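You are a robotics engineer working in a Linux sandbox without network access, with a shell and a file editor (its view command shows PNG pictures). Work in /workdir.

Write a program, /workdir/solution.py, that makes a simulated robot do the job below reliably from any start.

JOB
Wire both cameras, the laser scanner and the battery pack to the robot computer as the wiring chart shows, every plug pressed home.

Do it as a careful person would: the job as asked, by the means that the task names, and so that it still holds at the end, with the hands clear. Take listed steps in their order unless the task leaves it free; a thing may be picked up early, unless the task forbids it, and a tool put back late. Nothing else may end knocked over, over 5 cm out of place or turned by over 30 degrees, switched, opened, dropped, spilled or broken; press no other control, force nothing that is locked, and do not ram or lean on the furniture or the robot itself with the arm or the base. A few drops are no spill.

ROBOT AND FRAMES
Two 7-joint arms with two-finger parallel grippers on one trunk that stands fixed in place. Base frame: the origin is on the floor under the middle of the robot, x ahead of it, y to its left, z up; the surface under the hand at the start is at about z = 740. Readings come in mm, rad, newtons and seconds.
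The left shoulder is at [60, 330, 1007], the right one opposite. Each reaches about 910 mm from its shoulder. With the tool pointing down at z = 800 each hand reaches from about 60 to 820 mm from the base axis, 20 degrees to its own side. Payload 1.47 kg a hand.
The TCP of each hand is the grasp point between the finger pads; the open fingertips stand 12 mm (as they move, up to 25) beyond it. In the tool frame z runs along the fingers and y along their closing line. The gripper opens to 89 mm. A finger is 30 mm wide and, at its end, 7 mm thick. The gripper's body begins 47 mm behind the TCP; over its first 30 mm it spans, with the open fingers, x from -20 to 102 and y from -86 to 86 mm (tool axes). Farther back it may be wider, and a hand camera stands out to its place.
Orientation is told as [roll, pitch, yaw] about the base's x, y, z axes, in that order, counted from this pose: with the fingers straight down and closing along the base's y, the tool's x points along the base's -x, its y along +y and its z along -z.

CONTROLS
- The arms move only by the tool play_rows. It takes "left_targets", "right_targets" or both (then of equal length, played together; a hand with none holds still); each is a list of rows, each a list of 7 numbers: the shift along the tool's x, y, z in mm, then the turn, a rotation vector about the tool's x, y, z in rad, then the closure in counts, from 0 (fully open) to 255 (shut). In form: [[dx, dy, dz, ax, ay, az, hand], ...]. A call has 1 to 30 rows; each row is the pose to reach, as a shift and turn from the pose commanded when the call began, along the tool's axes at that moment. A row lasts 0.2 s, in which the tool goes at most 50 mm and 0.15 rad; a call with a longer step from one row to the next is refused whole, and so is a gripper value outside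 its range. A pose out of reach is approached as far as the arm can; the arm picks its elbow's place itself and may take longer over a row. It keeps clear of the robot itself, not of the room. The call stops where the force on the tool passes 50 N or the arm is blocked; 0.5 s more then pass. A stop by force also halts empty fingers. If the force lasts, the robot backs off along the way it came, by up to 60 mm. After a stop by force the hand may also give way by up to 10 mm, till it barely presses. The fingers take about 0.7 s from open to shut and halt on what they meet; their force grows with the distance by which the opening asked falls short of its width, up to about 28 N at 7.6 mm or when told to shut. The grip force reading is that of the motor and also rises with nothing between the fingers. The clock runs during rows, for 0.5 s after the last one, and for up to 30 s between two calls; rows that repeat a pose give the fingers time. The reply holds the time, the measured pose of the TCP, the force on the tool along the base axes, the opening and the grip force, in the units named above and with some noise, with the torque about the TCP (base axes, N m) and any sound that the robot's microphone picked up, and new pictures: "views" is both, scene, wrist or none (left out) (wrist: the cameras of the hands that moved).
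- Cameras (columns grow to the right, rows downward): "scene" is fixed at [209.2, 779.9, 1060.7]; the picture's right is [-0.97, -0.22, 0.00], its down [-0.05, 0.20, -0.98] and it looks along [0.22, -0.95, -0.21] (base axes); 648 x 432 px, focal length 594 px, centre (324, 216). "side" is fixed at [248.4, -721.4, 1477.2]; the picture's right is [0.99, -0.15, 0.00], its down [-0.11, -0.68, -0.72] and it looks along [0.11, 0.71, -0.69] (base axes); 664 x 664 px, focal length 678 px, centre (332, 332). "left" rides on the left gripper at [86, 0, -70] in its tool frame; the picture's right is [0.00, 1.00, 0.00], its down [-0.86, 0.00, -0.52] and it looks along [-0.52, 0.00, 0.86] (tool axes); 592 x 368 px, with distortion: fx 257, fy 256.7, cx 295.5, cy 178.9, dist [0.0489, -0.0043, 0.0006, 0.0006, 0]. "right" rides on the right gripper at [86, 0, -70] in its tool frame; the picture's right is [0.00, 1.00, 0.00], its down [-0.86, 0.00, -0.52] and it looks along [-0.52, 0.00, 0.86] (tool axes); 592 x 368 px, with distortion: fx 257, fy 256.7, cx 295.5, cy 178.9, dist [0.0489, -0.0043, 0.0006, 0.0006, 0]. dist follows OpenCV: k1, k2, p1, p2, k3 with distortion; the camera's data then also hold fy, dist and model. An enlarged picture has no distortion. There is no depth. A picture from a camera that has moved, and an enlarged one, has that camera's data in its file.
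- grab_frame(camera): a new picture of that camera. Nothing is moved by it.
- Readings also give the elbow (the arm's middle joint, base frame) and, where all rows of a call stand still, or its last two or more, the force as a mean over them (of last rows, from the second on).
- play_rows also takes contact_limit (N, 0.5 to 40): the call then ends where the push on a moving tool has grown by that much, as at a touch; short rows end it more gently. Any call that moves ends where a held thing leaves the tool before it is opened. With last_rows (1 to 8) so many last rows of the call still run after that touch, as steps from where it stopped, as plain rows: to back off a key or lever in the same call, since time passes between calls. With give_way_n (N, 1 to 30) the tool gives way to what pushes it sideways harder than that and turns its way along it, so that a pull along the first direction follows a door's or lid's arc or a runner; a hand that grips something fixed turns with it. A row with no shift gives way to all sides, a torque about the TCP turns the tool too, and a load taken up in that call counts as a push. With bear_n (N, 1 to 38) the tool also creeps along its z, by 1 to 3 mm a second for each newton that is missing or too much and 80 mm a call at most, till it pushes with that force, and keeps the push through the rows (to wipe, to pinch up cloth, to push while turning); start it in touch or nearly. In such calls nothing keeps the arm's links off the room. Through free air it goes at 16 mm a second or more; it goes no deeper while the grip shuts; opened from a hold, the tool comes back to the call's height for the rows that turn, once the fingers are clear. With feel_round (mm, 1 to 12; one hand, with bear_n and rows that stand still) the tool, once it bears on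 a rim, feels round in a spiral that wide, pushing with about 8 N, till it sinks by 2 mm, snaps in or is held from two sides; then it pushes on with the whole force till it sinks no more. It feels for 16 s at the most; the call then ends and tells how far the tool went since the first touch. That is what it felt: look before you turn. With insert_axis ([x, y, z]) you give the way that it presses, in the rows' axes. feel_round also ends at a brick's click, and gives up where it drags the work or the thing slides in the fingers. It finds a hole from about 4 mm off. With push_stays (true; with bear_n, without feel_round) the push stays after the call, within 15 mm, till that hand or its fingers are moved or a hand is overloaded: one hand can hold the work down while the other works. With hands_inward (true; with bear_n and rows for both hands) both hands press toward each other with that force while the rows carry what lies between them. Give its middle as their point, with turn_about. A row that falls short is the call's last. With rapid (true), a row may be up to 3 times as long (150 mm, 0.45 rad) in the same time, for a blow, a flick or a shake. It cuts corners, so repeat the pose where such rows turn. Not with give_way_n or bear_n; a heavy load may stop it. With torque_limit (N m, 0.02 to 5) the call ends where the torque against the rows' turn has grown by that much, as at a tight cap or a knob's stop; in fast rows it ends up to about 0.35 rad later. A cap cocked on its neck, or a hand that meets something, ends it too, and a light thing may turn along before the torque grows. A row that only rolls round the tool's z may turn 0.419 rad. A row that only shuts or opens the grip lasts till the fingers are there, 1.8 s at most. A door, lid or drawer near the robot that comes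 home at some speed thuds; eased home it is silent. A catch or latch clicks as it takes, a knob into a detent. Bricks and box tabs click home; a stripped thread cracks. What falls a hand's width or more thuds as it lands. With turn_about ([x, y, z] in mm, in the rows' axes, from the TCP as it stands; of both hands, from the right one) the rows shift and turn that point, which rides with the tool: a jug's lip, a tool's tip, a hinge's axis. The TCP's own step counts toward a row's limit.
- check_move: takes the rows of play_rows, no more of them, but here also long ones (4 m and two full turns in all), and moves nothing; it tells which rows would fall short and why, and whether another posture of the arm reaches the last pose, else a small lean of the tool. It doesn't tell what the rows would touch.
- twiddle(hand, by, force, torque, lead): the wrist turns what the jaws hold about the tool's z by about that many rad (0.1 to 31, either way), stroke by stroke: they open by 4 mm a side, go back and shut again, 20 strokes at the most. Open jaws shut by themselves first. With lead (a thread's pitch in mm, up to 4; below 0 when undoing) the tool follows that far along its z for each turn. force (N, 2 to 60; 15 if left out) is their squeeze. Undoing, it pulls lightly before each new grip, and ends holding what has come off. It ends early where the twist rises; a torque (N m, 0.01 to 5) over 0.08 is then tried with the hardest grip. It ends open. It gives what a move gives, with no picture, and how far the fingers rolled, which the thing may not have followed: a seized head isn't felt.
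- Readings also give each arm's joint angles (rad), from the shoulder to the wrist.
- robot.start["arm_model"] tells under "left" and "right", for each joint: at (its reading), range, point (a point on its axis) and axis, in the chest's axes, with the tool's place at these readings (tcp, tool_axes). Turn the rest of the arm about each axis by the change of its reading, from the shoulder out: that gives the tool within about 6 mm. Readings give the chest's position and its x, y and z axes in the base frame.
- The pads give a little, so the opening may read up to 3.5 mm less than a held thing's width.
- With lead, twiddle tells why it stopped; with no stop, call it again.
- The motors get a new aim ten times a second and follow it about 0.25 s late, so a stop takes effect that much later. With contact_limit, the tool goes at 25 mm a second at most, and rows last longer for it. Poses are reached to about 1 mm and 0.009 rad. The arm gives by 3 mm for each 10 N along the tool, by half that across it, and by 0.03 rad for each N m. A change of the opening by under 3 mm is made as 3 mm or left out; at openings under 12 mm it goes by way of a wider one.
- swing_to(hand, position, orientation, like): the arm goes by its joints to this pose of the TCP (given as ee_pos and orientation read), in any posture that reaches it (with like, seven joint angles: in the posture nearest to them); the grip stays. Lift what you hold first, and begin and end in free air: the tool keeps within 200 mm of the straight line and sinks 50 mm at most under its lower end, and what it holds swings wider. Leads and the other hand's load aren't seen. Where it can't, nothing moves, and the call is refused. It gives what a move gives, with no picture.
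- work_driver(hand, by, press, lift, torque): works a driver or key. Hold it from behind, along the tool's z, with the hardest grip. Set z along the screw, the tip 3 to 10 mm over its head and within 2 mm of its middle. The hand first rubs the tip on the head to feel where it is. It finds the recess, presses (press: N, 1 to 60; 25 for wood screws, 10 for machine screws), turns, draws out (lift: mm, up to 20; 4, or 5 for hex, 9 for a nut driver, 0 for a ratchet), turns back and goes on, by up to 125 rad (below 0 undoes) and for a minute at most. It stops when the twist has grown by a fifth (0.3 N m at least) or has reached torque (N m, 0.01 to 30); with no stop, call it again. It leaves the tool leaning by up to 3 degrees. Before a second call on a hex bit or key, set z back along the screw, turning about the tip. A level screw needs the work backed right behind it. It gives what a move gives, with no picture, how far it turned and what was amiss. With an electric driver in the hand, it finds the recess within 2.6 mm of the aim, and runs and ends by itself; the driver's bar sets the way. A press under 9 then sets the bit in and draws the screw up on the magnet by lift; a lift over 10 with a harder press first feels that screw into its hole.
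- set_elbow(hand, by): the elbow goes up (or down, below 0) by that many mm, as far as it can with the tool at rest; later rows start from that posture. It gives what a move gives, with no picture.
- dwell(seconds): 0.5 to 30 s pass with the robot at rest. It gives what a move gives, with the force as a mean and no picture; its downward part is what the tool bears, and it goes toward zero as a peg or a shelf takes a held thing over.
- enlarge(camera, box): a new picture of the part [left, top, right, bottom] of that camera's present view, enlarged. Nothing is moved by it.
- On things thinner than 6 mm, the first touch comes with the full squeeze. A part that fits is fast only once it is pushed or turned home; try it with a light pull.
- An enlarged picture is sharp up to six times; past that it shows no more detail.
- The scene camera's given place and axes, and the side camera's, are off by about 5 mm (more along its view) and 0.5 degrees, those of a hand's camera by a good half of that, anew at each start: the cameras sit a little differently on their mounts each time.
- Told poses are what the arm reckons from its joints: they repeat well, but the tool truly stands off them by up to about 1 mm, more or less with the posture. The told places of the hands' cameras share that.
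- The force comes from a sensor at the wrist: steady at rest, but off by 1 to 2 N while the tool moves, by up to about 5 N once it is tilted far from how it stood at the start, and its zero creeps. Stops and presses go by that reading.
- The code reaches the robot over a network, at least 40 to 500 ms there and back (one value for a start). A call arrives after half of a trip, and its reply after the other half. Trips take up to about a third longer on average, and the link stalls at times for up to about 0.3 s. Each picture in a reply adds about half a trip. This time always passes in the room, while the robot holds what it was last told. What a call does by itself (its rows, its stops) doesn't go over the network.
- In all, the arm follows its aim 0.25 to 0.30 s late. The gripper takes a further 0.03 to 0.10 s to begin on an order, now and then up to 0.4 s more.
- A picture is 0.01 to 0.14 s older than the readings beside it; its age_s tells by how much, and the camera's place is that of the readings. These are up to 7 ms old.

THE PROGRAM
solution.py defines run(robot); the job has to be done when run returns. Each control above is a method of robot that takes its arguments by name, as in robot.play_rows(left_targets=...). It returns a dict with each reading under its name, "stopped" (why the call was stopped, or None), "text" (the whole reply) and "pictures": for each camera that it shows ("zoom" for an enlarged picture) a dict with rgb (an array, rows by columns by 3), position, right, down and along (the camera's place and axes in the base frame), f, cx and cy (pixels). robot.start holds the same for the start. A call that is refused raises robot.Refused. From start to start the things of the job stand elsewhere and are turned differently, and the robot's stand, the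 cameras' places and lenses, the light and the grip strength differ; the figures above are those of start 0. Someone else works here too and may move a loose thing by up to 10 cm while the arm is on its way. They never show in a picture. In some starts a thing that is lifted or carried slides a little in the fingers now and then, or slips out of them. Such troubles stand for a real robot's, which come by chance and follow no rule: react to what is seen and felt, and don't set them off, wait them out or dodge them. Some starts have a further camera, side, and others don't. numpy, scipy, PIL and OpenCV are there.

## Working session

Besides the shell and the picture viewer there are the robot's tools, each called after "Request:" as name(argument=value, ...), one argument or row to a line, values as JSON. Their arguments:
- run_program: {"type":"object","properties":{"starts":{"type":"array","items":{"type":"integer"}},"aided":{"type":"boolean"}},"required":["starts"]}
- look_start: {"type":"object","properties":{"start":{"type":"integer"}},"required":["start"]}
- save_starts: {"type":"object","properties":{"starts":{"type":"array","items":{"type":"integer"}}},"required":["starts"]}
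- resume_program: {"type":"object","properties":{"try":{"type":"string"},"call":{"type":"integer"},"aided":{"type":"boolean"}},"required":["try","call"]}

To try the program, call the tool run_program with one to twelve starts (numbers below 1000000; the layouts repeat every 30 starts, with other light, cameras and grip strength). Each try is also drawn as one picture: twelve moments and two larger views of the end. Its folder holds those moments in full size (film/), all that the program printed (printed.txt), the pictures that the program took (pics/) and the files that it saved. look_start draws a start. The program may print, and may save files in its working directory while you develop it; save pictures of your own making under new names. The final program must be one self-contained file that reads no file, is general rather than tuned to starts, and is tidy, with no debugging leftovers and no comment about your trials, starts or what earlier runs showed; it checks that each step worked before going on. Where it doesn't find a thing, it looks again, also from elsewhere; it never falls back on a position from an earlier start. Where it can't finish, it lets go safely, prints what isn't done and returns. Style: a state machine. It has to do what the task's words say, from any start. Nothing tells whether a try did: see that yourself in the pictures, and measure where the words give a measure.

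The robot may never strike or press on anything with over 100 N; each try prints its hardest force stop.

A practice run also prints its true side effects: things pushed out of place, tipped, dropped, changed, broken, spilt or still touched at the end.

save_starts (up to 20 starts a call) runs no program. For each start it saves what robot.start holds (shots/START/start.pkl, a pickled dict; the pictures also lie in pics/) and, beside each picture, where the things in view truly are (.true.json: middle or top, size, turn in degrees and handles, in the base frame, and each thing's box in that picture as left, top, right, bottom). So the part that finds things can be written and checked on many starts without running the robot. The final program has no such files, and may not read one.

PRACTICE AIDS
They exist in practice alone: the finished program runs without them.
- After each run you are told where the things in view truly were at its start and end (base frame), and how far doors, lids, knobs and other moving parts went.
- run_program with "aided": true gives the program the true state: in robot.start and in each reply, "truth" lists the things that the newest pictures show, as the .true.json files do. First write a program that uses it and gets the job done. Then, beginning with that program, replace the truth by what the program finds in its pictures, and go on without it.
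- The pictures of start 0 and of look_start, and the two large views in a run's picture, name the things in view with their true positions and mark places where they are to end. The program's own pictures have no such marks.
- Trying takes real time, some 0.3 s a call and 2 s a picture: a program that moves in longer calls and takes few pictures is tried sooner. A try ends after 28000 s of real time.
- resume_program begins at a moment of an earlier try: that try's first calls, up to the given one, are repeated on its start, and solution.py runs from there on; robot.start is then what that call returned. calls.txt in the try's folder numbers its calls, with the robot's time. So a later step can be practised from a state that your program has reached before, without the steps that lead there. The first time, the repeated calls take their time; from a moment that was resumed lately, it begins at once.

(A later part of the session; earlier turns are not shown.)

```bash
cd /workdir && ls && wc -l src/*.py solution.py && cat src/j_job.py
```

```text
dev
pics
runs
shots
solution.py
src
start0
    19 src/a_head.py
   114 src/b_geom.py
   132 src/c_arm.py
    44 src/d_hand.py
   158 src/e_rig.py
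   365 src/f_plug.py
   385 src/g_plan.py
   123 src/h_hands.py
   551 src/j_job.py
  2035 solution.py
  3926 total

# ---------------------------------------------------------------- the job

HITCHES_PER_LEAD = 14
PRESSES_PER_LEAD = 9
MOST_STATES = 2500
CORD_GAP = 8.8
AT_LATCH = 5.7  # a plug no higher than this above its seat is well in the hole

# Where the tip is set down to find the hole: toward the hand and across, from where the hole is seen.
PECKS = ((0, 0), (1.2, 0), (-1.2, 0), (0, 1.1), (0, -1.1),
         (0, 0), (2.4, 0), (-2.4, 0), (-1.2, -1.1), (1.2, 1.1),
         (-1.2, 1.1), (1.2, -1.1), (-3.6, 0), (3.6, 0), (0, -2.2), (0, 2.2))


@dataclass
class Task:
    """One plug on its way into one socket; without a socket, a lead on its way to a better place."""
    lead: Lead
    socket: str
    plug: Pose
    hand: str
    plans: list
    standing: bool = False  # whether the plug's tip is in the socket already
    grasp: Grasp = None
    held: Pose = None       # the plug in the tool's frame
    entry: Entry = None
    hole: np.ndarray = None
    pecks: int = 0

    def cost(self):
        """How awkward it is; the grasp itself counts twice."""
        return self.plans[0].cost + self.plans[0].option.cost


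class Job:
    """The state machine: each state is a method that returns the next one, or None at the end."""

    def __init__(self, robot):
        self.hands = Hands(robot)
        self.rig = self.lead = self.task = None
        self.views, self.plugs = [], {}  # the latest look over the bench, and the leads' loose plugs in it
        self.home, self.inspected, self.pinched = set(), False, []
        self.hitches, self.tries, self.presses = Counter(), Counter(), Counter()

    def run(self):
        state = self.locate
        for _ in range(MOST_STATES):
            try:
                state = state()
            except Hitch as hitch:
                print(f"{state.__name__}: {hitch}")
                self.hitches[self.lead] += 1
                stuck = self.hitches[self.lead] > HITCHES_PER_LEAD + 3
                state = None if stuck or not self.rig else self.recover
            if state is None:
                break
        if self.task:
            self.let_go()
        missing = [name for name in SOCKETS if name not in self.home]
        print("Not done: no plug is home in " + ", ".join(missing) if missing else "All eight plugs are home.")

    # ---- looking

    def view(self, hand, points, margin):
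        view = View(self.hands.enlarge(hand, points, margin), self.rig.mount_error(hand))
        tool = self.hands.pose(hand)
        view.covers = [hull(view, tool.apply(box))[1] for box in finger_boxes(self.hands.gap(hand))]
        return view

    def both_views(self, points, margin):
        return [self.view(hand, points, margin) for hand in HANDS]

    def bench_views(self):
        return self.both_views(self.rig.origin + [[x, y, BENCH] for x in (-300, 60) for y in (-300, 290)], 0)

    def sight_sockets(self, hand, names, margin, reach):
        """Look at sockets, to know better where they are; returns the places of those seen."""
        picture = self.hands.enlarge(hand, [self.rig.socket(name) for name in names], margin)
        return self.rig.learn_sockets(picture, hand, [name for name in names if name not in self.home], reach)

    def standing_plug(self, lead, name, views):
        """The pose of the lead's plug if it stands in the named socket, else None."""
        socket = self.rig.socket(name)
        if not fills(views, lead, socket):
            return None
        return find_standing(self.both_views(socket + 20 * EZ, 36), lead, socket)

    def seat_misses(self, names):
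        """How far from their seats plugs are seen to stand in the named sockets, and which sockets look filled."""
        views, misses, filled = self.bench_views(), {}, set()
        for lead in LEADS:
            for name in names.intersection(lead.sockets):
                socket, plug = self.rig.socket(name), self.standing_plug(lead, name, views)
                if plug:
                    off = plug.p - seated(lead, socket).p
                    misses[name] = np.hypot(max(off[2], 0), 0.8 * np.hypot(*off[:2]))
                if fills(views, lead, socket):
                    filled.add(name)
        return misses, filled

    def loose_plugs(self, lead, views):
        """The poses of the lead's plugs that are not home, each with the socket that it stands in, if any."""
        found = [(self.standing_plug(lead, name, views), name) for name in self.free_sockets(lead)]
        found = [(plug, name) for plug, name in found if plug]
        known = [seated(lead, socket).p for socket in self.anchors(lead)] + [plug.p for plug, _ in found]
        for spot in thick_spots(views, lead, self.rig.origin, known):
            if len(known) < 2 and all(np.linalg.norm(spot - place) > 20 for place in known):
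                plug = find_plug(self.both_views(spot, 45), lead, spot)
                if plug and all(np.linalg.norm(plug.p - place) > 9 for place in known):
                    found.append((laid_flat(lead, plug) or plug, None))
                    known.append(plug.p)
        return found

    def uppermost(self, leads):
        """Those of the leads over which the fewest others lie, from close looks at where they meet."""
        under = Counter()
        for patch in meetings(self.views, leads, self.rig.origin):
            for view in self.both_views(patch, 14):
                under.update(pair for pair in itertools.permutations(leads, 2) if lies_under(view, *pair, patch[0]))
        covers = {lead: sum(under[lead, other] > under[other, lead] for other in leads) for lead in leads}
        return [lead for lead in leads if covers[lead] == min(covers.values())]

    def measure_hold(self):
        """See how the plug sits in the fingers."""
        task, hands = self.task, self.hands
        self.check_grip()
        view = self.view(task.hand, (hands.pose(task.hand) * task.held).apply([[-24, 0, 0], task.lead.nose]), 8)
        tool = hands.pose(task.hand)
        pose, shares = fit_held(view, task.lead, tool * task.held, tool, hands.gap(task.hand))
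        if shares[0] < 0.3:
            raise Hitch(f"the {task.lead.name} plug is not seen in the hand")
        task.held = tool.inverse() * pose

    def check_grip(self):
        if self.hands.gap(self.task.hand) < 8:
            raise Hitch(f"the {self.lead.name} plug is not in the hand")

    def check_hold(self):
        self.measure_hold()
        if pad_touch(self.lead, self.task.held)[0] < 14:
            raise Hitch(f"the fingers have too little of the {self.lead.name} plug")

    # ---- planning

    def free_sockets(self, lead):
        return [name for name in lead.sockets if name not in self.home]

    def anchors(self, lead):
        return [self.rig.socket(name) for name in lead.sockets if name in self.home]

    def anchor(self):
        """The place in front of which this lead's loose plug lies best."""
        return (self.anchors(self.lead) or [self.rig.socket(self.lead.port)])[0]

    def leash(self):
        """A place, and how far from it the tool may go with this lead's plug."""
        anchors = self.anchors(self.lead)
        return (anchors[0] + 38 * EZ, 0.8 * self.lead.length + 30) if anchors else (self.rig.origin, np.inf)

    def ground(self, views=()):
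        """The height map, with the other loose leads in it as the views show them."""
        ground = Ground(self.rig.origin if self.rig else WORK_MIDDLE, self.home)
        for view in views:
            ground.add_cords(view, [lead for lead in LEADS if lead is not self.lead and self.free_sockets(lead)])
        return ground

    def plan_task(self):
        """The next of this lead's loose plugs and how to take it; None if there is no way."""
        lead, plugs, ground = self.lead, self.plugs[self.lead], self.ground(self.views)
        pairs = [(0, plug, name, True) for plug, name in plugs if name]
        if not pairs:
            pairs = [(trailing_cost(lead, plug, [other for other, _ in plugs if other is not plug], name, self.rig),
                      plug, name, False) for plug, _ in plugs for name in self.free_sockets(lead)]
        best, task = np.inf, None
        for cost, plug, name, standing in sorted(pairs, key=lambda pair: pair[0]):
            options = grasps(lead, plug, ground) if cost + 4 < best else []
            options = fit_for(lead, plug, options, self.rig.socket(name), ground)
            for hand in HANDS:
                planner = Planner(self.hands, hand, ground)
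                varied = [replace(g, cost=g.cost + 3 * self.tries[name, hand, g.style[0]]) for g in options]
                plans = planner.plans(varied) if standing else planner.grasp_plans(varied, self.leash())
                if plans and cost + plans[0].cost < best:
                    best, task = cost + plans[0].cost, Task(lead, name, plug, hand, plans, standing)
        return task

    def plan_fetch(self, views):
        """A spot, not tried before, by which to take this lead to a better place; None if there is no way."""
        lead, anchor, ground = self.lead, self.anchor(), self.ground(self.views)
        if any(name for _, name in self.plugs[lead]):
            return None
        spots = [(unrolled(lead, plug).shifted(-back * plug.R[:, 0]), lead.half[2], natural_reach(lead) - back)
                 for plug, _ in self.plugs[lead] for back in (0, 18)]
        spots += [(spot, CORD_RADIUS, np.clip(np.linalg.norm(spot.p - anchor), 110, natural_reach(lead)))
                  for spot in cord_spots(views, lead, self.rig.origin, anchor) if np.linalg.norm(spot.p - anchor) > 70]
        tasks = []
        for spot, radius, reach in spots:
            fresh = all(np.linalg.norm(spot.p - tried) > 9 for tried in self.pinched)
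            if fresh and all(task.cost() > 24 for task in tasks):
                options = pinches(lead, spot, radius, anchor, reach, ground)
                found = {hand: Planner(self.hands, hand, ground).grasp_plans(options, self.leash()) for hand in HANDS}
                tasks += [Task(lead, None, spot, hand, plans) for hand, plans in found.items() if plans]
        return min(tasks, key=Task.cost, default=None)

    def burden(self):
        """How awkward the planned task is, the more so the more often it has been tried."""
        return self.task.cost() + 12 * sum(self.tries.values()) if self.task else np.inf

    def too_awkward(self):
        """Whether the lead had better be laid out anew before a plug of it is taken."""
        return self.burden() > 29 + 4 * self.hitches[self.lead]

    # ---- moving

    def follow(self, hand, plans):
        """Swing the arm by the first of the plans that the robot accepts; returns that plan's option."""
        if not plans:
            raise Hitch(f"the {hand} arm finds no way")
        plan = next((plan for plan in plans[:4] if self.hands.swing(hand, plan.postures[0])), None)
        for joints in plan.postures[1:] if plan else plans[0].postures:
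            if not self.hands.swing(hand, joints):
                self.hands.trace(hand, joints)
        return (plan or plans[0]).option

    def go(self, hand, options, leash=None):
        """Swing the arm to the first place of the option that it reaches best."""
        return self.follow(hand, Planner(self.hands, hand, self.ground()).plans(options, leash, 2 * WORST_TOLL))

    def watch(self, *hands):
        for hand in hands:
            stand = watch_stand(self.rig.origin, hand)
            if np.linalg.norm(self.hands.pose(hand).p - stand.tool.p) > 25:
                self.go(hand, [stand])

    def look_aside(self):
        for hand in HANDS:
            self.go(hand, search_stands(self.rig.origin, hand))

    def aim(self, height):
        """The tool's pose that holds the plug so far above its seat."""
        task = self.task
        return seated(task.lead, task.hole + height * EZ, task.entry.heading) * task.held.inverse()

    def next_peck(self):
        """The offset from the hole at which to try next."""
        task, away = self.task, self.task.entry.away()
        task.pecks += 1
        if task.pecks > len(PECKS):
            raise Hitch(f"the {task.lead.name} plug does not go into {task.socket}")
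        return np.array(PECKS[task.pecks - 1]) @ [away, np.cross(EZ, away)]

    def height(self):
        """How far the plug in the hand stands above its seat."""
        task = self.task
        return (self.hands.pose(task.hand) * task.held).p[2] - seated(task.lead, task.hole).p[2]

    def in_hole(self):
        task = self.task
        off = (self.hands.pose(task.hand) * task.held).apply(task.lead.nose) - task.hole
        return np.hypot(*off[:2]) < 6 and self.height() < AT_LATCH

    def pushes(self):
        """Push down step by step till there is a snap; yields the force against the push after each step.

        The hand gives way to the side, and aims a little toward its shoulder, away from which the arm yields.
        """
        hands, hand = self.hands, self.task.hand
        at_rest, start = hands.force(hand), hands.aims[hand]
        inward = 0.75 * unit((hands.arms[hand].points[0] - start.p) * [1, 1, 0])
        hands.slide(hand, start.shifted(-2.5 * EZ), start.shifted(inward - 6 * EZ), stride=2)
        for _ in range(20):
            if "snap" in hands.sounds or hands.readings["stopped"]:
                return
            push = hands.force(hand) - at_rest
            yield push[2]
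            step = np.clip(inward + 0.4 * push * [1, 1, 0], -2, 2) - 2.5 * EZ
            hands.slide(hand, hands.aims[hand].shifted(step), stride=2)

    def lift_from_socket(self):
        task, hands = self.task, self.hands
        pose = hands.pose(task.hand)
        if task.entry and np.linalg.norm(pose.p - task.entry.tool.p) < 40:
            hands.move(task.hand, *(Pose(place, pose.R) for place in task.entry.path()[1::-1]), stride=10)

    def let_go(self):
        self.hands.open_to(self.task.hand, max(self.hands.gap(self.task.hand) + 4, PINCH_GAP))

    # ---- states

    def locate(self):
        """Find the rig; if the first pictures do not show it, look from other places."""
        origin = find_rig(self.hands.lenses.values())
        for shift in ([0, 0, 0], [-60, 70, 0], [60, -70, 0]):
            if origin is None:
                for hand in HANDS:
                    self.go(hand, [watch_stand(WORK_MIDDLE + shift, hand, 100)])
                pictures = [self.hands.enlarge(hand, WORK_MIDDLE + BENCH * EZ, 220) for hand in HANDS]
                origin = find_rig([View(picture) for picture in pictures])
        if origin is None:
            raise Hitch("the rig is not in sight")
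        self.rig = Rig(origin)
        return self.calibrate

    def calibrate(self):
        """Look at the sockets and at the fingertips, which tells how the cameras really sit."""
        hands, rig = self.hands, self.rig
        for hand in HANDS:
            hands.open_to(hand, SHOW_GAP)
            self.watch(hand)
        for hand in HANDS:
            self.sight_sockets(hand, SOCKETS, 30, 15)
        for hand in HANDS:
            self.go(hand, [Stand(looking(rig.origin + [x, SIDE[hand] * y, 960], rig.origin + [-70, 0, BENCH], -EX))
                           for x in (-110, -70) for y in (-30, 20, 70)])
            for _ in range(4):
                picture = hands.enlarge(hand, hands.pose(hand).apply(SHOWN_CORNERS), 12)
                if rig.learn_fingers(picture, hand, hands.pose(hand), SHOWN_CORNERS):
                    break
                hands.move(hand, hands.pose(hand).shifted([-12, 9 * SIDE[hand], 0]))
            self.sight_sockets(hand, [lead.port for lead in LEADS], 20, 9)
            self.watch(hand)
        return self.choose

    def choose(self):
        """Look over the bench and settle on the next plug: a lead begun comes first, then one on top."""
        self.lead = self.task = None
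        loose = [lead for lead in LEADS if self.free_sockets(lead)
                 and self.hitches[lead] < HITCHES_PER_LEAD and self.presses[lead] < PRESSES_PER_LEAD]
        if "pop" in self.hands.sounds or not (loose or self.inspected):
            return self.inspect
        if not loose:
            return None
        self.views, self.inspected = self.bench_views(), False
        ranks = {lead: (2 * self.hitches[lead] // HITCHES_PER_LEAD, not self.presses[lead]) for lead in loose}
        leads = self.uppermost([lead for lead in loose if ranks[lead] == min(ranks.values())])
        tasks = []
        for self.lead in leads:
            if all(task.cost() > 14 for task in tasks):
                self.plugs[self.lead] = self.loose_plugs(self.lead, self.views)
                tasks += filter(None, [self.plan_task()])
        self.task = min(tasks, key=Task.cost, default=None)
        self.lead = self.task.lead if self.task else leads[0]
        return self.search if self.too_awkward() else self.approach

    def inspect(self):
        """See that the plugs which snapped home are home still; where in doubt, also from elsewhere."""
        misses, filled = self.seat_misses(self.home)
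        doubtful = {name for name in self.home if misses.get(name, np.inf) > 2.2}
        if doubtful:
            self.look_aside()
            more_misses, more_filled = self.seat_misses(doubtful)
            misses, filled = misses | more_misses, filled | more_filled
            self.watch(*HANDS)
        doubts = {name: misses.get(name, 2 if name in filled else 9) for name in self.home}
        limit = min(max(doubts.values(), default=0), 2.8) if "pop" in self.hands.sounds else 2.8
        self.home -= {name for name, doubt in doubts.items() if doubt >= limit}
        self.hands.sounds.discard("pop")
        self.inspected = True
        return self.choose

    def search(self):
        """Look at a lead from other places; if no plug of it can be taken, plan to lay it out better."""
        self.look_aside()
        views = self.bench_views()
        self.plugs[self.lead] = max(self.loose_plugs(self.lead, views), self.plugs[self.lead], key=len)
        self.watch(*HANDS)
        self.task = self.plan_task()
        fetch = self.too_awkward() and self.plan_fetch(views + self.views)
        self.hitches[self.lead] += 1
        if fetch and fetch.cost() < self.burden():
            self.task = fetch
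            return self.fetch
        if not self.task:
            raise Hitch(f"the {self.lead.name} lead cannot be taken anywhere")
        return self.approach

    def fetch(self):
        """Pinch a lead that lies badly and lift it."""
        task, hands = self.task, self.hands
        self.pinched.append(task.plug.p)
        hands.open_to(task.hand, PINCH_GAP)
        task.grasp = grasp = self.follow(task.hand, task.plans)
        hands.move(task.hand, grasp.tool.shifted(32 * grasp.back), grasp.tool.shifted(12 * grasp.back))
        hands.slide(task.hand, grasp.tool, stride=3, contact_limit=5)
        hands.shut(task.hand)
        if hands.gap(task.hand) < 1.5:
            raise Hitch(f"the fingers did not shut on the {task.lead.name} lead")
        hands.slide(task.hand, Pose(grasp.path()[3], grasp.tool.R), stride=12, contact_limit=7)
        return self.lay_down

    def approach(self):
        """Bring the hand close over the plug and look at it once more."""
        task, hands = self.task, self.hands
        lead, hand = task.lead, task.hand
        hands.open_to(hand, task.plans[0].option.gap)
        planned = self.follow(hand, task.plans)
        self.tries[task.socket, hand, planned.style[0]] += 1
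        hands.move(hand, Pose(planned.path()[1], planned.tool.R))
        close = self.view(hand, task.plug.p, 36)
        plug, shares = fit_near(close, lead, task.plug)
        if shares[0] < 0.6:
            raise Hitch(f"the {lead.name} plug is no longer where it was")

        def change(grasp):
            return angle_between(grasp.tool.R, planned.tool.R)

        options = [grasp for grasp in grasps(lead, plug, self.ground([close]))
                   if change(grasp) < 0.5 and grasp.cost < planned.cost + 7]
        if not options:
            raise Hitch(f"there is no room to take the {lead.name} plug from here")
        task.plug, task.grasp = plug, min(options, key=lambda grasp: grasp.cost + (change(grasp) / 0.1) ** 2)
        return self.take

    def take(self):
        """Lower the fingers round the plug, shut them and lift it, unless it stands in its socket."""
        task, hands = self.task, self.hands
        lead, hand, grasp = task.lead, task.hand, task.grasp
        hands.sounds.discard("snap")
        hands.move(hand, grasp.tool.shifted(28 * grasp.back), grasp.tool.shifted(14 * grasp.back))
        if hands.slide(hand, grasp.tool, stride=3, contact_limit=6) > 3.5:
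            raise Hitch(f"the fingers met something over the {lead.name} plug")
        task.held, task.hole = squared(lead, hands.pose(hand).inverse() * task.plug), self.rig.socket(task.socket)
        hands.shut(hand)
        self.check_grip()
        if task.standing:
            task.entry = Entry(np.arctan2(task.plug.R[0, 1], -task.plug.R[1, 1]), hands.pose(hand), 0)
            return self.press if task.plug.R[2, 0] < -0.99 else self.back_out
        hands.move(hand, grasp.tool.shifted(10 * EZ), Pose(grasp.path()[3], grasp.tool.R), stride=16)
        self.check_hold()
        return self.carry

    def carry(self):
        """Turn the plug nose down, bring it over its socket and look at that."""
        task = self.task
        self.lift_from_socket()
        task.entry = self.go(task.hand, entries(task.lead, task.held, task.hole, self.ground()), self.leash())
        self.hands.move(task.hand, self.aim(45))
        seen = self.sight_sockets(task.hand, [task.socket], 18, 4)
        task.hole = np.array([*seen.get(task.socket, task.hole)[:2], self.rig.socket(task.socket)[2]])
        return self.align

    def align(self):
        """Bring the plug near its socket and see how it sits in the hand now."""
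        task, hands = self.task, self.hands
        hands.move(task.hand, self.aim(task.lead.depth + 16))
        self.check_hold()
        if angle_between(self.aim(0).R, hands.pose(task.hand).R) > 0.45:
            self.next_peck()
            return self.carry
        hands.move(task.hand, self.aim(task.lead.depth + 10), stride=5)
        return self.probe

    def probe(self):
        """Set the plug's tip just over the next place where the hole may be."""
        task = self.task
        self.hands.move(task.hand, self.aim(task.lead.depth + 2.5).shifted(self.next_peck()), stride=4)
        return self.press

    def press(self):
        """Push the plug down till it snaps home, stands on the rim or slips in the fingers."""
        task, hands = self.task, self.hands
        heights = []
        for force in self.pushes():
            self.check_grip()
            heights.append(self.height())
            if heights[-1] > AT_LATCH and force > 10 + 2 * (heights[0] - heights[-1]):
                return self.back_out
            if force > 22 or heights[-1] < 2:
                break
        if "snap" in hands.sounds:
            self.home.add(task.socket)
            return self.release
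        hands.slide(task.hand, hands.pose(task.hand))
        self.measure_hold()
        return self.push_home if self.in_hole() else self.back_out

    def push_home(self):
        """Push a stiff plug home with the fingertips on the back of its body, either side of the cord."""
        task, hands = self.task, self.hands
        tool = hands.pose(task.hand)
        plug = tool * task.held
        corner = min(tool.apply([[x * FINGER_WIDTH / 2, 0, FINGER_END] for x in (-1, 1)]), key=lambda p: p[2])
        hands.open_to(task.hand, hands.gap(task.hand) + 5)
        hands.move(task.hand, tool.shifted(plug.p + (task.lead.half[0] + 3) * EZ - corner), stride=7)
        hands.open_to(task.hand, CORD_GAP)
        task.held = hands.pose(task.hand).inverse() * plug.shifted(3 * EZ)
        firm = any(force > 34 or self.height() < -3 for force in self.pushes())
        if "snap" in hands.sounds or firm and abs(self.height()) < 2.5:
            self.home.add(task.socket)
        return self.release

    def back_out(self):
        """Lift a plug that stands on the rim or askew; now and then it is lined up anew."""
        task, hands = self.task, self.hands
        rise = max(task.lead.depth + 2.5 - self.height(), 2.5)
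        heard_before = set(hands.sounds)
        hands.move(task.hand, hands.pose(task.hand).shifted(rise * EZ), stride=5)
        hands.sounds = heard_before
        return self.align if task.pecks % 5 == 0 or rise > 5.5 else self.probe

    def release(self):
        """Let go of the plug in its socket and draw the hand away."""
        task, hands = self.task, self.hands
        gap = span(task.lead, task.held.R, EY) + 5
        task.held, task.entry.tool = None, hands.pose(task.hand)
        self.presses[task.lead] += 1
        self.tries.clear()
        hands.slide(task.hand, task.entry.tool)
        hands.open_to(task.hand, gap)
        aside, above = (Pose(place, task.entry.tool.R) for place in task.entry.path()[3:])
        hands.move(task.hand, aside, above, stride=14)
        if task.socket not in self.home:
            raise Hitch(f"the {task.lead.name} plug did not snap home in {task.socket}")
        self.watch(task.hand)
        return self.choose

    def lay_down(self):
        """Put what is in the hand on the bench where it is easy to take; failing that, back where it was."""
        task, hands = self.task, self.hands
        held, options, task.held = task.held, task.grasp.onward, None
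        self.tries.clear()
        self.lift_from_socket()
        if task.socket:
            options = rests(task.lead, held, self.anchor(), natural_reach(task.lead), self.ground(self.views))
        rest = self.go(task.hand, [*options, Rest(task.grasp.tool.shifted(2 * EZ), 60)], self.leash())
        hands.move(task.hand, rest.tool.shifted(25 * EZ))
        hands.slide(task.hand, rest.tool, stride=5, contact_limit=5)
        return self.withdraw

    def recover(self):
        """After a hitch: leave a plug that is in its socket there, and lay down one that is not."""
        task = self.task
        if not (task and task.held and self.hands.gap(task.hand) > 8):
            return self.withdraw
        return self.release if task.entry and self.in_hole() else self.lay_down

    def withdraw(self):
        """Let go, lift the hands clear and go back to look over the bench."""
        if self.task:
            self.let_go()
        for hand in HANDS:
            pose = self.hands.pose(hand)
            if pose.p[2] < TRAVEL_LEVEL + 60:
                back = pose.shifted(10 * EZ - (110 if pose.R[0, 2] > 0.6 else 30) * pose.R[:, 2])
                self.hands.slide(hand, back, back.shifted(max(TRAVEL_LEVEL + 30 - back.p[2], 20) * EZ))
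            self.watch(hand)
        return self.choose


def run(robot):
    Job(robot).run()
```

Request:
run_program(
  starts=[51,65,66,67,68,69,70,71],
  aided=true,
)

```text
start 51: the program ran to its end; ended at 914 s after 629 calls; force stops 0; side effects: none; picture: runs/018_start51/film.png
truly, at the start (base frame, mm): green lead middle [328.0, 110.0, 743.0]; green plug middle [322.0, 277.0, 746.0], turned 0.0 degrees; green plug middle [338.0, -57.0, 746.0], turned 5.0 degrees; red lead middle [399.0, 67.0, 743.0]; red plug middle [389.0, 212.0, 746.0], turned 3.0 degrees; red plug middle [407.0, -79.0, 746.0], turned 4.0 degrees; orange lead middle [316.0, 1.0, 743.0]; orange plug middle [289.0, 185.0, 745.0], turned 8.0 degrees; orange plug middle [342.0, -183.0, 745.0], turned 8.0 degrees; purple lead middle [261.0, -12.0, 743.0]; purple plug middle [228.0, 191.0, 745.0], turned 9.0 degrees; purple plug middle [294.0, -215.0, 745.0], turned 9.0 degrees; drive unit middle [288.0, -282.0, 771.0], turned -90.0 degrees; battery middle [395.0, -280.0, 751.0], turned -86.0 degrees; wiring chart middle [754.0, 8.0, 873.0], turned -89.0 degrees; top deck middle [505.0, -320.0, 748.0], turned -88.0 degrees
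truly, at the end (base frame, mm): green lead middle [477.0, 119.0, 879.0]; green plug middle [461.0, 200.0, 791.0], turned 90.0 degrees; green plug middle [475.0, 54.0, 801.0], turned -90.0 degrees; red lead middle [465.0, -48.0, 832.0]; red plug middle [465.0, -56.0, 796.0], turned 61.0 degrees; red plug middle [474.0, 18.0, 802.0], turned 2.0 degrees; orange lead middle [487.0, 195.0, 889.0]; orange plug middle [489.0, 277.0, 803.0], turned 90.0 degrees; orange plug middle [475.0, 90.0, 803.0], turned -90.0 degrees; purple lead middle [453.0, 7.0, 798.0]; purple plug middle [415.0, 190.0, 745.0], turned 0.0 degrees; purple plug middle [489.0, -133.0, 803.0], turned -89.0 degrees; drive unit middle [288.0, -282.0, 771.0], turned -90.0 degrees; battery middle [395.0, -280.0, 751.0], turned -86.0 degrees; drive unit middle [288.0, -368.0, 771.0], turned -90.0 degrees; motor board middle [395.0, -360.0, 751.0], turned -93.0 degrees
carry: the right arm finds no way
fetch: the fingers did not shut on the purple lead
search: the purple lead cannot be taken anywhere
search: the purple lead cannot be taken anywhere
search: the purple lead cannot be taken anywhere
approach: there is no room to take the red plug from here
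approach: there is no room to take the red plug from here
fetch: the fingers did not shut on the purple lead
search: the purple lead cannot be taken anywhere
search: the purple lead cannot be taken anywhere
Not done: no plug is home in CAM A

start 65: the program ran to its end; ended at 1070 s after 817 calls; force stops 0; side effects: none; picture: runs/018_start65/film.png
truly, at the start (base frame, mm): green lead middle [476.0, 90.0, 743.0]; green plug middle [471.0, 258.0, 746.0], turned 2.0 degrees; green plug middle [481.0, -77.0, 746.0], turned 2.0 degrees; red lead middle [511.0, 139.0, 743.0]; red plug middle [518.0, 285.0, 746.0], turned 1.0 degrees; red plug middle [507.0, -4.0, 746.0], turned 6.0 degrees; orange lead middle [500.0, -16.0, 743.0]; orange plug middle [492.0, 168.0, 746.0], turned 4.0 degrees; orange plug middle [513.0, -200.0, 745.0], turned 3.0 degrees; purple lead middle [388.0, 40.0, 743.0]; purple plug middle [385.0, 245.0, 745.0], turned 1.0 degrees; purple plug middle [391.0, -166.0, 745.0], turned 1.0 degrees; drive unit middle [437.0, -282.0, 771.0], turned -90.0 degrees; battery middle [545.0, -280.0, 751.0], turned -86.0 degrees; drive unit middle [437.0, -368.0, 771.0], turned -90.0 degrees; motor board middle [545.0, -360.0, 751.0], turned -93.0 degrees
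truly, at the end (base frame, mm): green lead middle [612.0, 96.0, 841.0]; green plug middle [610.0, 199.0, 792.0], turned 90.0 degrees; green plug middle [625.0, 55.0, 802.0], turned -90.0 degrees; red lead middle [609.0, -4.0, 813.0]; red plug middle [614.0, -56.0, 796.0], turned -1.0 degrees; red plug middle [625.0, 19.0, 803.0], turned -1.0 degrees; orange lead middle [638.0, 184.0, 810.0]; orange plug middle [639.0, 277.0, 803.0], turned 89.0 degrees; orange plug middle [625.0, 90.0, 803.0], turned -90.0 degrees; purple lead middle [661.0, -4.0, 882.0]; purple plug middle [625.0, 125.0, 803.0], turned 90.0 degrees; purple plug middle [639.0, -133.0, 803.0], turned -90.0 degrees; drive unit middle [437.0, -282.0, 771.0], turned -90.0 degrees; battery middle [545.0, -280.0, 751.0], turned -86.0 degrees; motor board middle [545.0, -360.0, 751.0], turned -93.0 degrees; top deck middle [655.0, -320.0, 748.0], turned -88.0 degrees
approach: there is no room to take the orange plug from here
carry: the left arm's swing was cut short (stopped (left hand): the he
approach: the green plug is no longer where it was
approach: the green plug is no longer where it was
approach: the green plug is no longer where it was
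All eight plugs are home.

start 66: the program ran to its end; ended at 639 s after 486 calls; force stops 0; side effects: none; picture: runs/018_start66/film.png
truly, at the start (base frame, mm): green lead middle [394.0, 6.0, 743.0]; green plug middle [356.0, 169.0, 746.0], turned 14.0 degrees; green plug middle [399.0, -157.0, 746.0], turned -10.0 degrees; red lead middle [402.0, 122.0, 745.0]; red plug middle [430.0, 257.0, 746.0], turned 4.0 degrees; red plug middle [313.0, 13.0, 747.0], turned -51.0 degrees; orange lead middle [339.0, 52.0, 743.0]; orange plug middle [338.0, 238.0, 745.0], turned 0.0 degrees; orange plug middle [340.0, -133.0, 745.0], turned 0.0 degrees; purple lead middle [302.0, -8.0, 743.0]; purple plug middle [299.0, 198.0, 745.0], turned 1.0 degrees; purple plug middle [309.0, -213.0, 745.0], turned 1.0 degrees; drive unit middle [338.0, -282.0, 771.0], turned -90.0 degrees; battery middle [445.0, -280.0, 751.0], turned -86.0 degrees; motor board middle [445.0, -360.0, 751.0], turned -93.0 degrees; top deck middle [555.0, -320.0, 748.0], turned -88.0 degrees
truly, at the end (base frame, mm): green lead middle [541.0, 129.0, 875.0]; green plug middle [510.0, 200.0, 791.0], turned 91.0 degrees; green plug middle [525.0, 54.0, 801.0], turned -90.0 degrees; red lead middle [525.0, -31.0, 878.0]; red plug middle [525.0, 18.0, 802.0], turned 91.0 degrees; red plug middle [514.0, -56.0, 796.0], turned -180.0 degrees; orange lead middle [546.0, 197.0, 886.0]; orange plug middle [539.0, 278.0, 803.0], turned 91.0 degrees; orange plug middle [525.0, 90.0, 803.0], turned -90.0 degrees; purple lead middle [534.0, 4.0, 880.0]; purple plug middle [525.0, 126.0, 803.0], turned 90.0 degrees; purple plug middle [539.0, -133.0, 803.0], turned -90.0 degrees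; drive unit middle [338.0, -282.0, 771.0], turned -90.0 degrees; battery middle [445.0, -280.0, 751.0], turned -86.0 degrees; drive unit middle [338.0, -368.0, 771.0], turned -90.0 degrees; motor board middle [445.0, -360.0, 751.0], turned -93.0 degrees
All eight plugs are home.

start 67: the program ran to its end; ended at 651 s after 428 calls; force stops 0; side effects: none; picture: runs/018_start67/film.png
truly, at the start (base frame, mm): green lead middle [505.0, -46.0, 743.0]; green plug middle [481.0, 120.0, 746.0], turned 8.0 degrees; green plug middle [528.0, -212.0, 746.0], turned 8.0 degrees; red lead middle [536.0, 103.0, 743.0]; red plug middle [525.0, 248.0, 746.0], turned 4.0 degrees; red plug middle [547.0, -43.0, 746.0], turned 4.0 degrees; orange lead middle [442.0, -62.0, 743.0]; orange plug middle [427.0, 123.0, 745.0], turned 4.0 degrees; orange plug middle [455.0, -247.0, 745.0], turned 4.0 degrees; purple lead middle [385.0, -18.0, 743.0]; purple plug middle [395.0, 187.0, 745.0], turned -3.0 degrees; purple plug middle [375.0, -223.0, 745.0], turned -3.0 degrees; drive unit middle [438.0, -332.0, 771.0], turned -90.0 degrees; battery middle [545.0, -330.0, 751.0], turned -86.0 degrees; drive unit middle [438.0, -418.0, 771.0], turned -90.0 degrees; motor board middle [545.0, -410.0, 751.0], turned -93.0 degrees
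truly, at the end (base frame, mm): green lead middle [637.0, 80.0, 877.0]; green plug middle [611.0, 150.0, 791.0], turned 90.0 degrees; green plug middle [625.0, 4.0, 801.0], turned -90.0 degrees; red lead middle [627.0, -70.0, 877.0]; red plug middle [615.0, -106.0, 796.0], turned 86.0 degrees; red plug middle [625.0, -32.0, 802.0], turned -90.0 degrees; orange lead middle [622.0, 135.0, 827.0]; orange plug middle [639.0, 227.0, 803.0], turned 90.0 degrees; orange plug middle [625.0, 40.0, 803.0], turned -90.0 degrees; purple lead middle [651.0, -50.0, 885.0]; purple plug middle [625.0, 76.0, 803.0], turned 90.0 degrees; purple plug middle [639.0, -183.0, 803.0], turned -90.0 degrees; drive unit middle [438.0, -332.0, 771.0], turned -90.0 degrees; battery middle [545.0, -330.0, 751.0], turned -86.0 degrees; drive unit middle [438.0, -418.0, 771.0], turned -90.0 degrees; motor board middle [545.0, -410.0, 751.0], turned -93.0 degrees
All eight plugs are home.

start 68: the program ran to its end; ended at 640 s after 523 calls; force stops 0; side effects: none; picture: runs/018_start68/film.png
truly, at the start (base frame, mm): green lead middle [389.0, 187.0, 743.0]; green plug middle [404.0, 354.0, 746.0], turned -5.0 degrees; green plug middle [373.0, 20.0, 746.0], turned -5.0 degrees; red lead middle [428.0, 65.0, 743.0]; red plug middle [422.0, 211.0, 746.0], turned 2.0 degrees; red plug middle [432.0, -80.0, 746.0], turned 2.0 degrees; orange lead middle [329.0, 148.0, 743.0]; orange plug middle [334.0, 333.0, 745.0], turned -2.0 degrees; orange plug middle [323.0, -38.0, 745.0], turned -2.0 degrees; purple lead middle [276.0, 59.0, 743.0]; purple plug middle [269.0, 265.0, 745.0], turned 2.0 degrees; purple plug middle [282.0, -146.0, 745.0], turned 2.0 degrees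; drive unit middle [338.0, -232.0, 771.0], turned -90.0 degrees; battery middle [445.0, -230.0, 751.0], turned -86.0 degrees; drive unit middle [338.0, -318.0, 771.0], turned -90.0 degrees; motor board middle [445.0, -310.0, 751.0], turned -93.0 degrees
truly, at the end (base frame, mm): green lead middle [537.0, 180.0, 878.0]; green plug middle [510.0, 250.0, 791.0], turned 90.0 degrees; green plug middle [525.0, 104.0, 801.0], turned -90.0 degrees; red lead middle [523.0, 40.0, 879.0]; red plug middle [524.0, 68.0, 802.0], turned 179.0 degrees; red plug middle [515.0, -6.0, 796.0], turned -91.0 degrees; orange lead middle [511.0, 205.0, 849.0]; orange plug middle [525.0, 140.0, 803.0], turned 90.0 degrees; orange plug middle [538.0, 327.0, 803.0], turned -89.0 degrees; purple lead middle [532.0, 51.0, 890.0]; purple plug middle [525.0, 176.0, 803.0], turned 90.0 degrees; purple plug middle [539.0, -83.0, 803.0], turned -90.0 degrees; drive unit middle [338.0, -232.0, 771.0], turned -90.0 degrees; battery middle [445.0, -230.0, 751.0], turned -86.0 degrees; drive unit middle [338.0, -318.0, 771.0], turned -90.0 degrees; motor board middle [445.0, -310.0, 751.0], turned -93.0 degrees
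All eight plugs are home.

start 69: the program ran to its end; ended at 463 s after 391 calls; force stops 0; side effects: none; picture: runs/018_start69/film.png
truly, at the start (base frame, mm): green lead middle [349.0, 56.0, 743.0]; green plug middle [346.0, 224.0, 746.0], turned -2.0 degrees; green plug middle [354.0, -111.0, 746.0], turned 0.0 degrees; red lead middle [394.0, 79.0, 743.0]; red plug middle [389.0, 225.0, 746.0], turned 1.0 degrees; red plug middle [397.0, -67.0, 746.0], turned 2.0 degrees; orange lead middle [298.0, -3.0, 743.0]; orange plug middle [300.0, 183.0, 745.0], turned 0.0 degrees; orange plug middle [294.0, -188.0, 745.0], turned 2.0 degrees; purple lead middle [286.0, -57.0, 744.0]; purple plug middle [255.0, 144.0, 745.0], turned 0.0 degrees; purple plug middle [326.0, -257.0, 745.0], turned 7.0 degrees; battery middle [395.0, -330.0, 751.0], turned -86.0 degrees; wiring chart middle [739.0, -1.0, 873.0], turned -91.0 degrees; top deck middle [505.0, -370.0, 748.0], turned -88.0 degrees; drive unit middle [288.0, -332.0, 771.0], turned -90.0 degrees
truly, at the end (base frame, mm): green lead middle [487.0, 81.0, 878.0]; green plug middle [461.0, 150.0, 791.0], turned 90.0 degrees; green plug middle [475.0, 4.0, 801.0], turned -91.0 degrees; red lead middle [478.0, -84.0, 873.0]; red plug middle [465.0, -106.0, 796.0], turned 99.0 degrees; red plug middle [475.0, -32.0, 802.0], turned -119.0 degrees; orange lead middle [493.0, 147.0, 887.0]; orange plug middle [489.0, 227.0, 802.0], turned 90.0 degrees; orange plug middle [475.0, 40.0, 803.0], turned -90.0 degrees; purple lead middle [493.0, -62.0, 887.0]; purple plug middle [475.0, 76.0, 803.0], turned 90.0 degrees; purple plug middle [489.0, -183.0, 803.0], turned -90.0 degrees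; drive unit middle [288.0, -332.0, 771.0], turned -90.0 degrees; battery middle [395.0, -330.0, 751.0], turned -86.0 degrees; drive unit middle [288.0, -418.0, 771.0], turned -90.0 degrees; motor board middle [395.0, -410.0, 751.0], turned -93.0 degrees
All eight plugs are home.

start 70: the program ran to its end; ended at 704 s after 510 calls; force stops 0; side effects: none; picture: runs/018_start70/film.png
truly, at the start (base frame, mm): green lead middle [468.0, -15.0, 743.0]; green plug middle [465.0, 152.0, 746.0], turned 1.0 degrees; green plug middle [471.0, -182.0, 746.0], turned 1.0 degrees; red lead middle [546.0, -40.0, 743.0]; red plug middle [552.0, 106.0, 746.0], turned -3.0 degrees; red plug middle [539.0, -186.0, 746.0], turned -3.0 degrees; orange lead middle [432.0, -76.0, 743.0]; orange plug middle [427.0, 109.0, 745.0], turned 1.0 degrees; orange plug middle [437.0, -261.0, 745.0], turned 1.0 degrees; purple lead middle [375.0, -77.0, 743.0]; purple plug middle [361.0, 128.0, 745.0], turned 4.0 degrees; purple plug middle [388.0, -282.0, 745.0], turned 4.0 degrees; drive unit middle [438.0, -382.0, 771.0], turned -90.0 degrees; battery middle [545.0, -380.0, 751.0], turned -86.0 degrees; drive unit middle [438.0, -468.0, 771.0], turned -90.0 degrees; motor board middle [545.0, -460.0, 751.0], turned -93.0 degrees
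truly, at the end (base frame, mm): green lead middle [634.0, 32.0, 879.0]; green plug middle [611.0, 100.0, 790.0], turned 90.0 degrees; green plug middle [625.0, -46.0, 801.0], turned -90.0 degrees; red lead middle [608.0, -88.0, 852.0]; red plug middle [615.0, -155.0, 796.0], turned 31.0 degrees; red plug middle [625.0, -82.0, 804.0], turned -90.0 degrees; orange lead middle [637.0, 94.0, 890.0]; orange plug middle [639.0, 177.0, 802.0], turned 90.0 degrees; orange plug middle [625.0, -10.0, 803.0], turned -90.0 degrees; purple lead middle [639.0, -101.0, 890.0]; purple plug middle [625.0, 26.0, 803.0], turned 90.0 degrees; purple plug middle [638.0, -233.0, 803.0], turned -89.0 degrees; drive unit middle [438.0, -382.0, 771.0], turned -90.0 degrees; battery middle [545.0, -380.0, 751.0], turned -86.0 degrees; drive unit middle [438.0, -468.0, 771.0], turned -90.0 degrees; motor board middle [545.0, -460.0, 751.0], turned -93.0 degrees
approach: the red plug is no longer where it was
approach: the red plug is no longer where it was
approach: the red plug is no longer where it was
All eight plugs are home.

start 71: the program ran to its end; ended at 441 s after 376 calls; force stops 0; side effects: none; picture: runs/018_start71/film.png
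truly, at the start (base frame, mm): green lead middle [420.0, 117.0, 743.0]; green plug middle [405.0, 283.0, 746.0], turned 4.0 degrees; green plug middle [444.0, -49.0, 746.0], turned 10.0 degrees; red lead middle [482.0, -25.0, 743.0]; red plug middle [482.0, 121.0, 746.0], turned 0.0 degrees; red plug middle [480.0, -171.0, 746.0], turned 0.0 degrees; orange lead middle [408.0, 19.0, 743.0]; orange plug middle [393.0, 203.0, 745.0], turned 4.0 degrees; orange plug middle [423.0, -166.0, 745.0], turned 5.0 degrees; purple lead middle [336.0, 53.0, 743.0]; purple plug middle [350.0, 258.0, 745.0], turned -4.0 degrees; purple plug middle [323.0, -152.0, 745.0], turned -4.0 degrees; battery middle [495.0, -280.0, 751.0], turned -86.0 degrees; drive unit middle [388.0, -282.0, 771.0], turned -90.0 degrees; top deck middle [605.0, -320.0, 748.0], turned -88.0 degrees; motor board middle [495.0, -360.0, 751.0], turned -93.0 degrees
truly, at the end (base frame, mm): green lead middle [584.0, 132.0, 879.0]; green plug middle [561.0, 200.0, 791.0], turned 90.0 degrees; green plug middle [575.0, 54.0, 801.0], turned -91.0 degrees; red lead middle [578.0, -13.0, 879.0]; red plug middle [575.0, 18.0, 802.0], turned 91.0 degrees; red plug middle [565.0, -56.0, 796.0], turned -88.0 degrees; orange lead middle [590.0, 194.0, 889.0]; orange plug middle [589.0, 278.0, 803.0], turned 91.0 degrees; orange plug middle [575.0, 90.0, 803.0], turned -90.0 degrees; purple lead middle [582.0, -13.0, 888.0]; purple plug middle [575.0, 126.0, 803.0], turned 90.0 degrees; purple plug middle [589.0, -133.0, 803.0], turned -90.0 degrees; drive unit middle [388.0, -282.0, 771.0], turned -90.0 degrees; battery middle [495.0, -280.0, 751.0], turned -86.0 degrees; drive unit middle [388.0, -368.0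, 771.0], turned -90.0 degrees; motor board middle [495.0, -360.0, 751.0], turned -93.0 degrees
All eight plugs are home.
```

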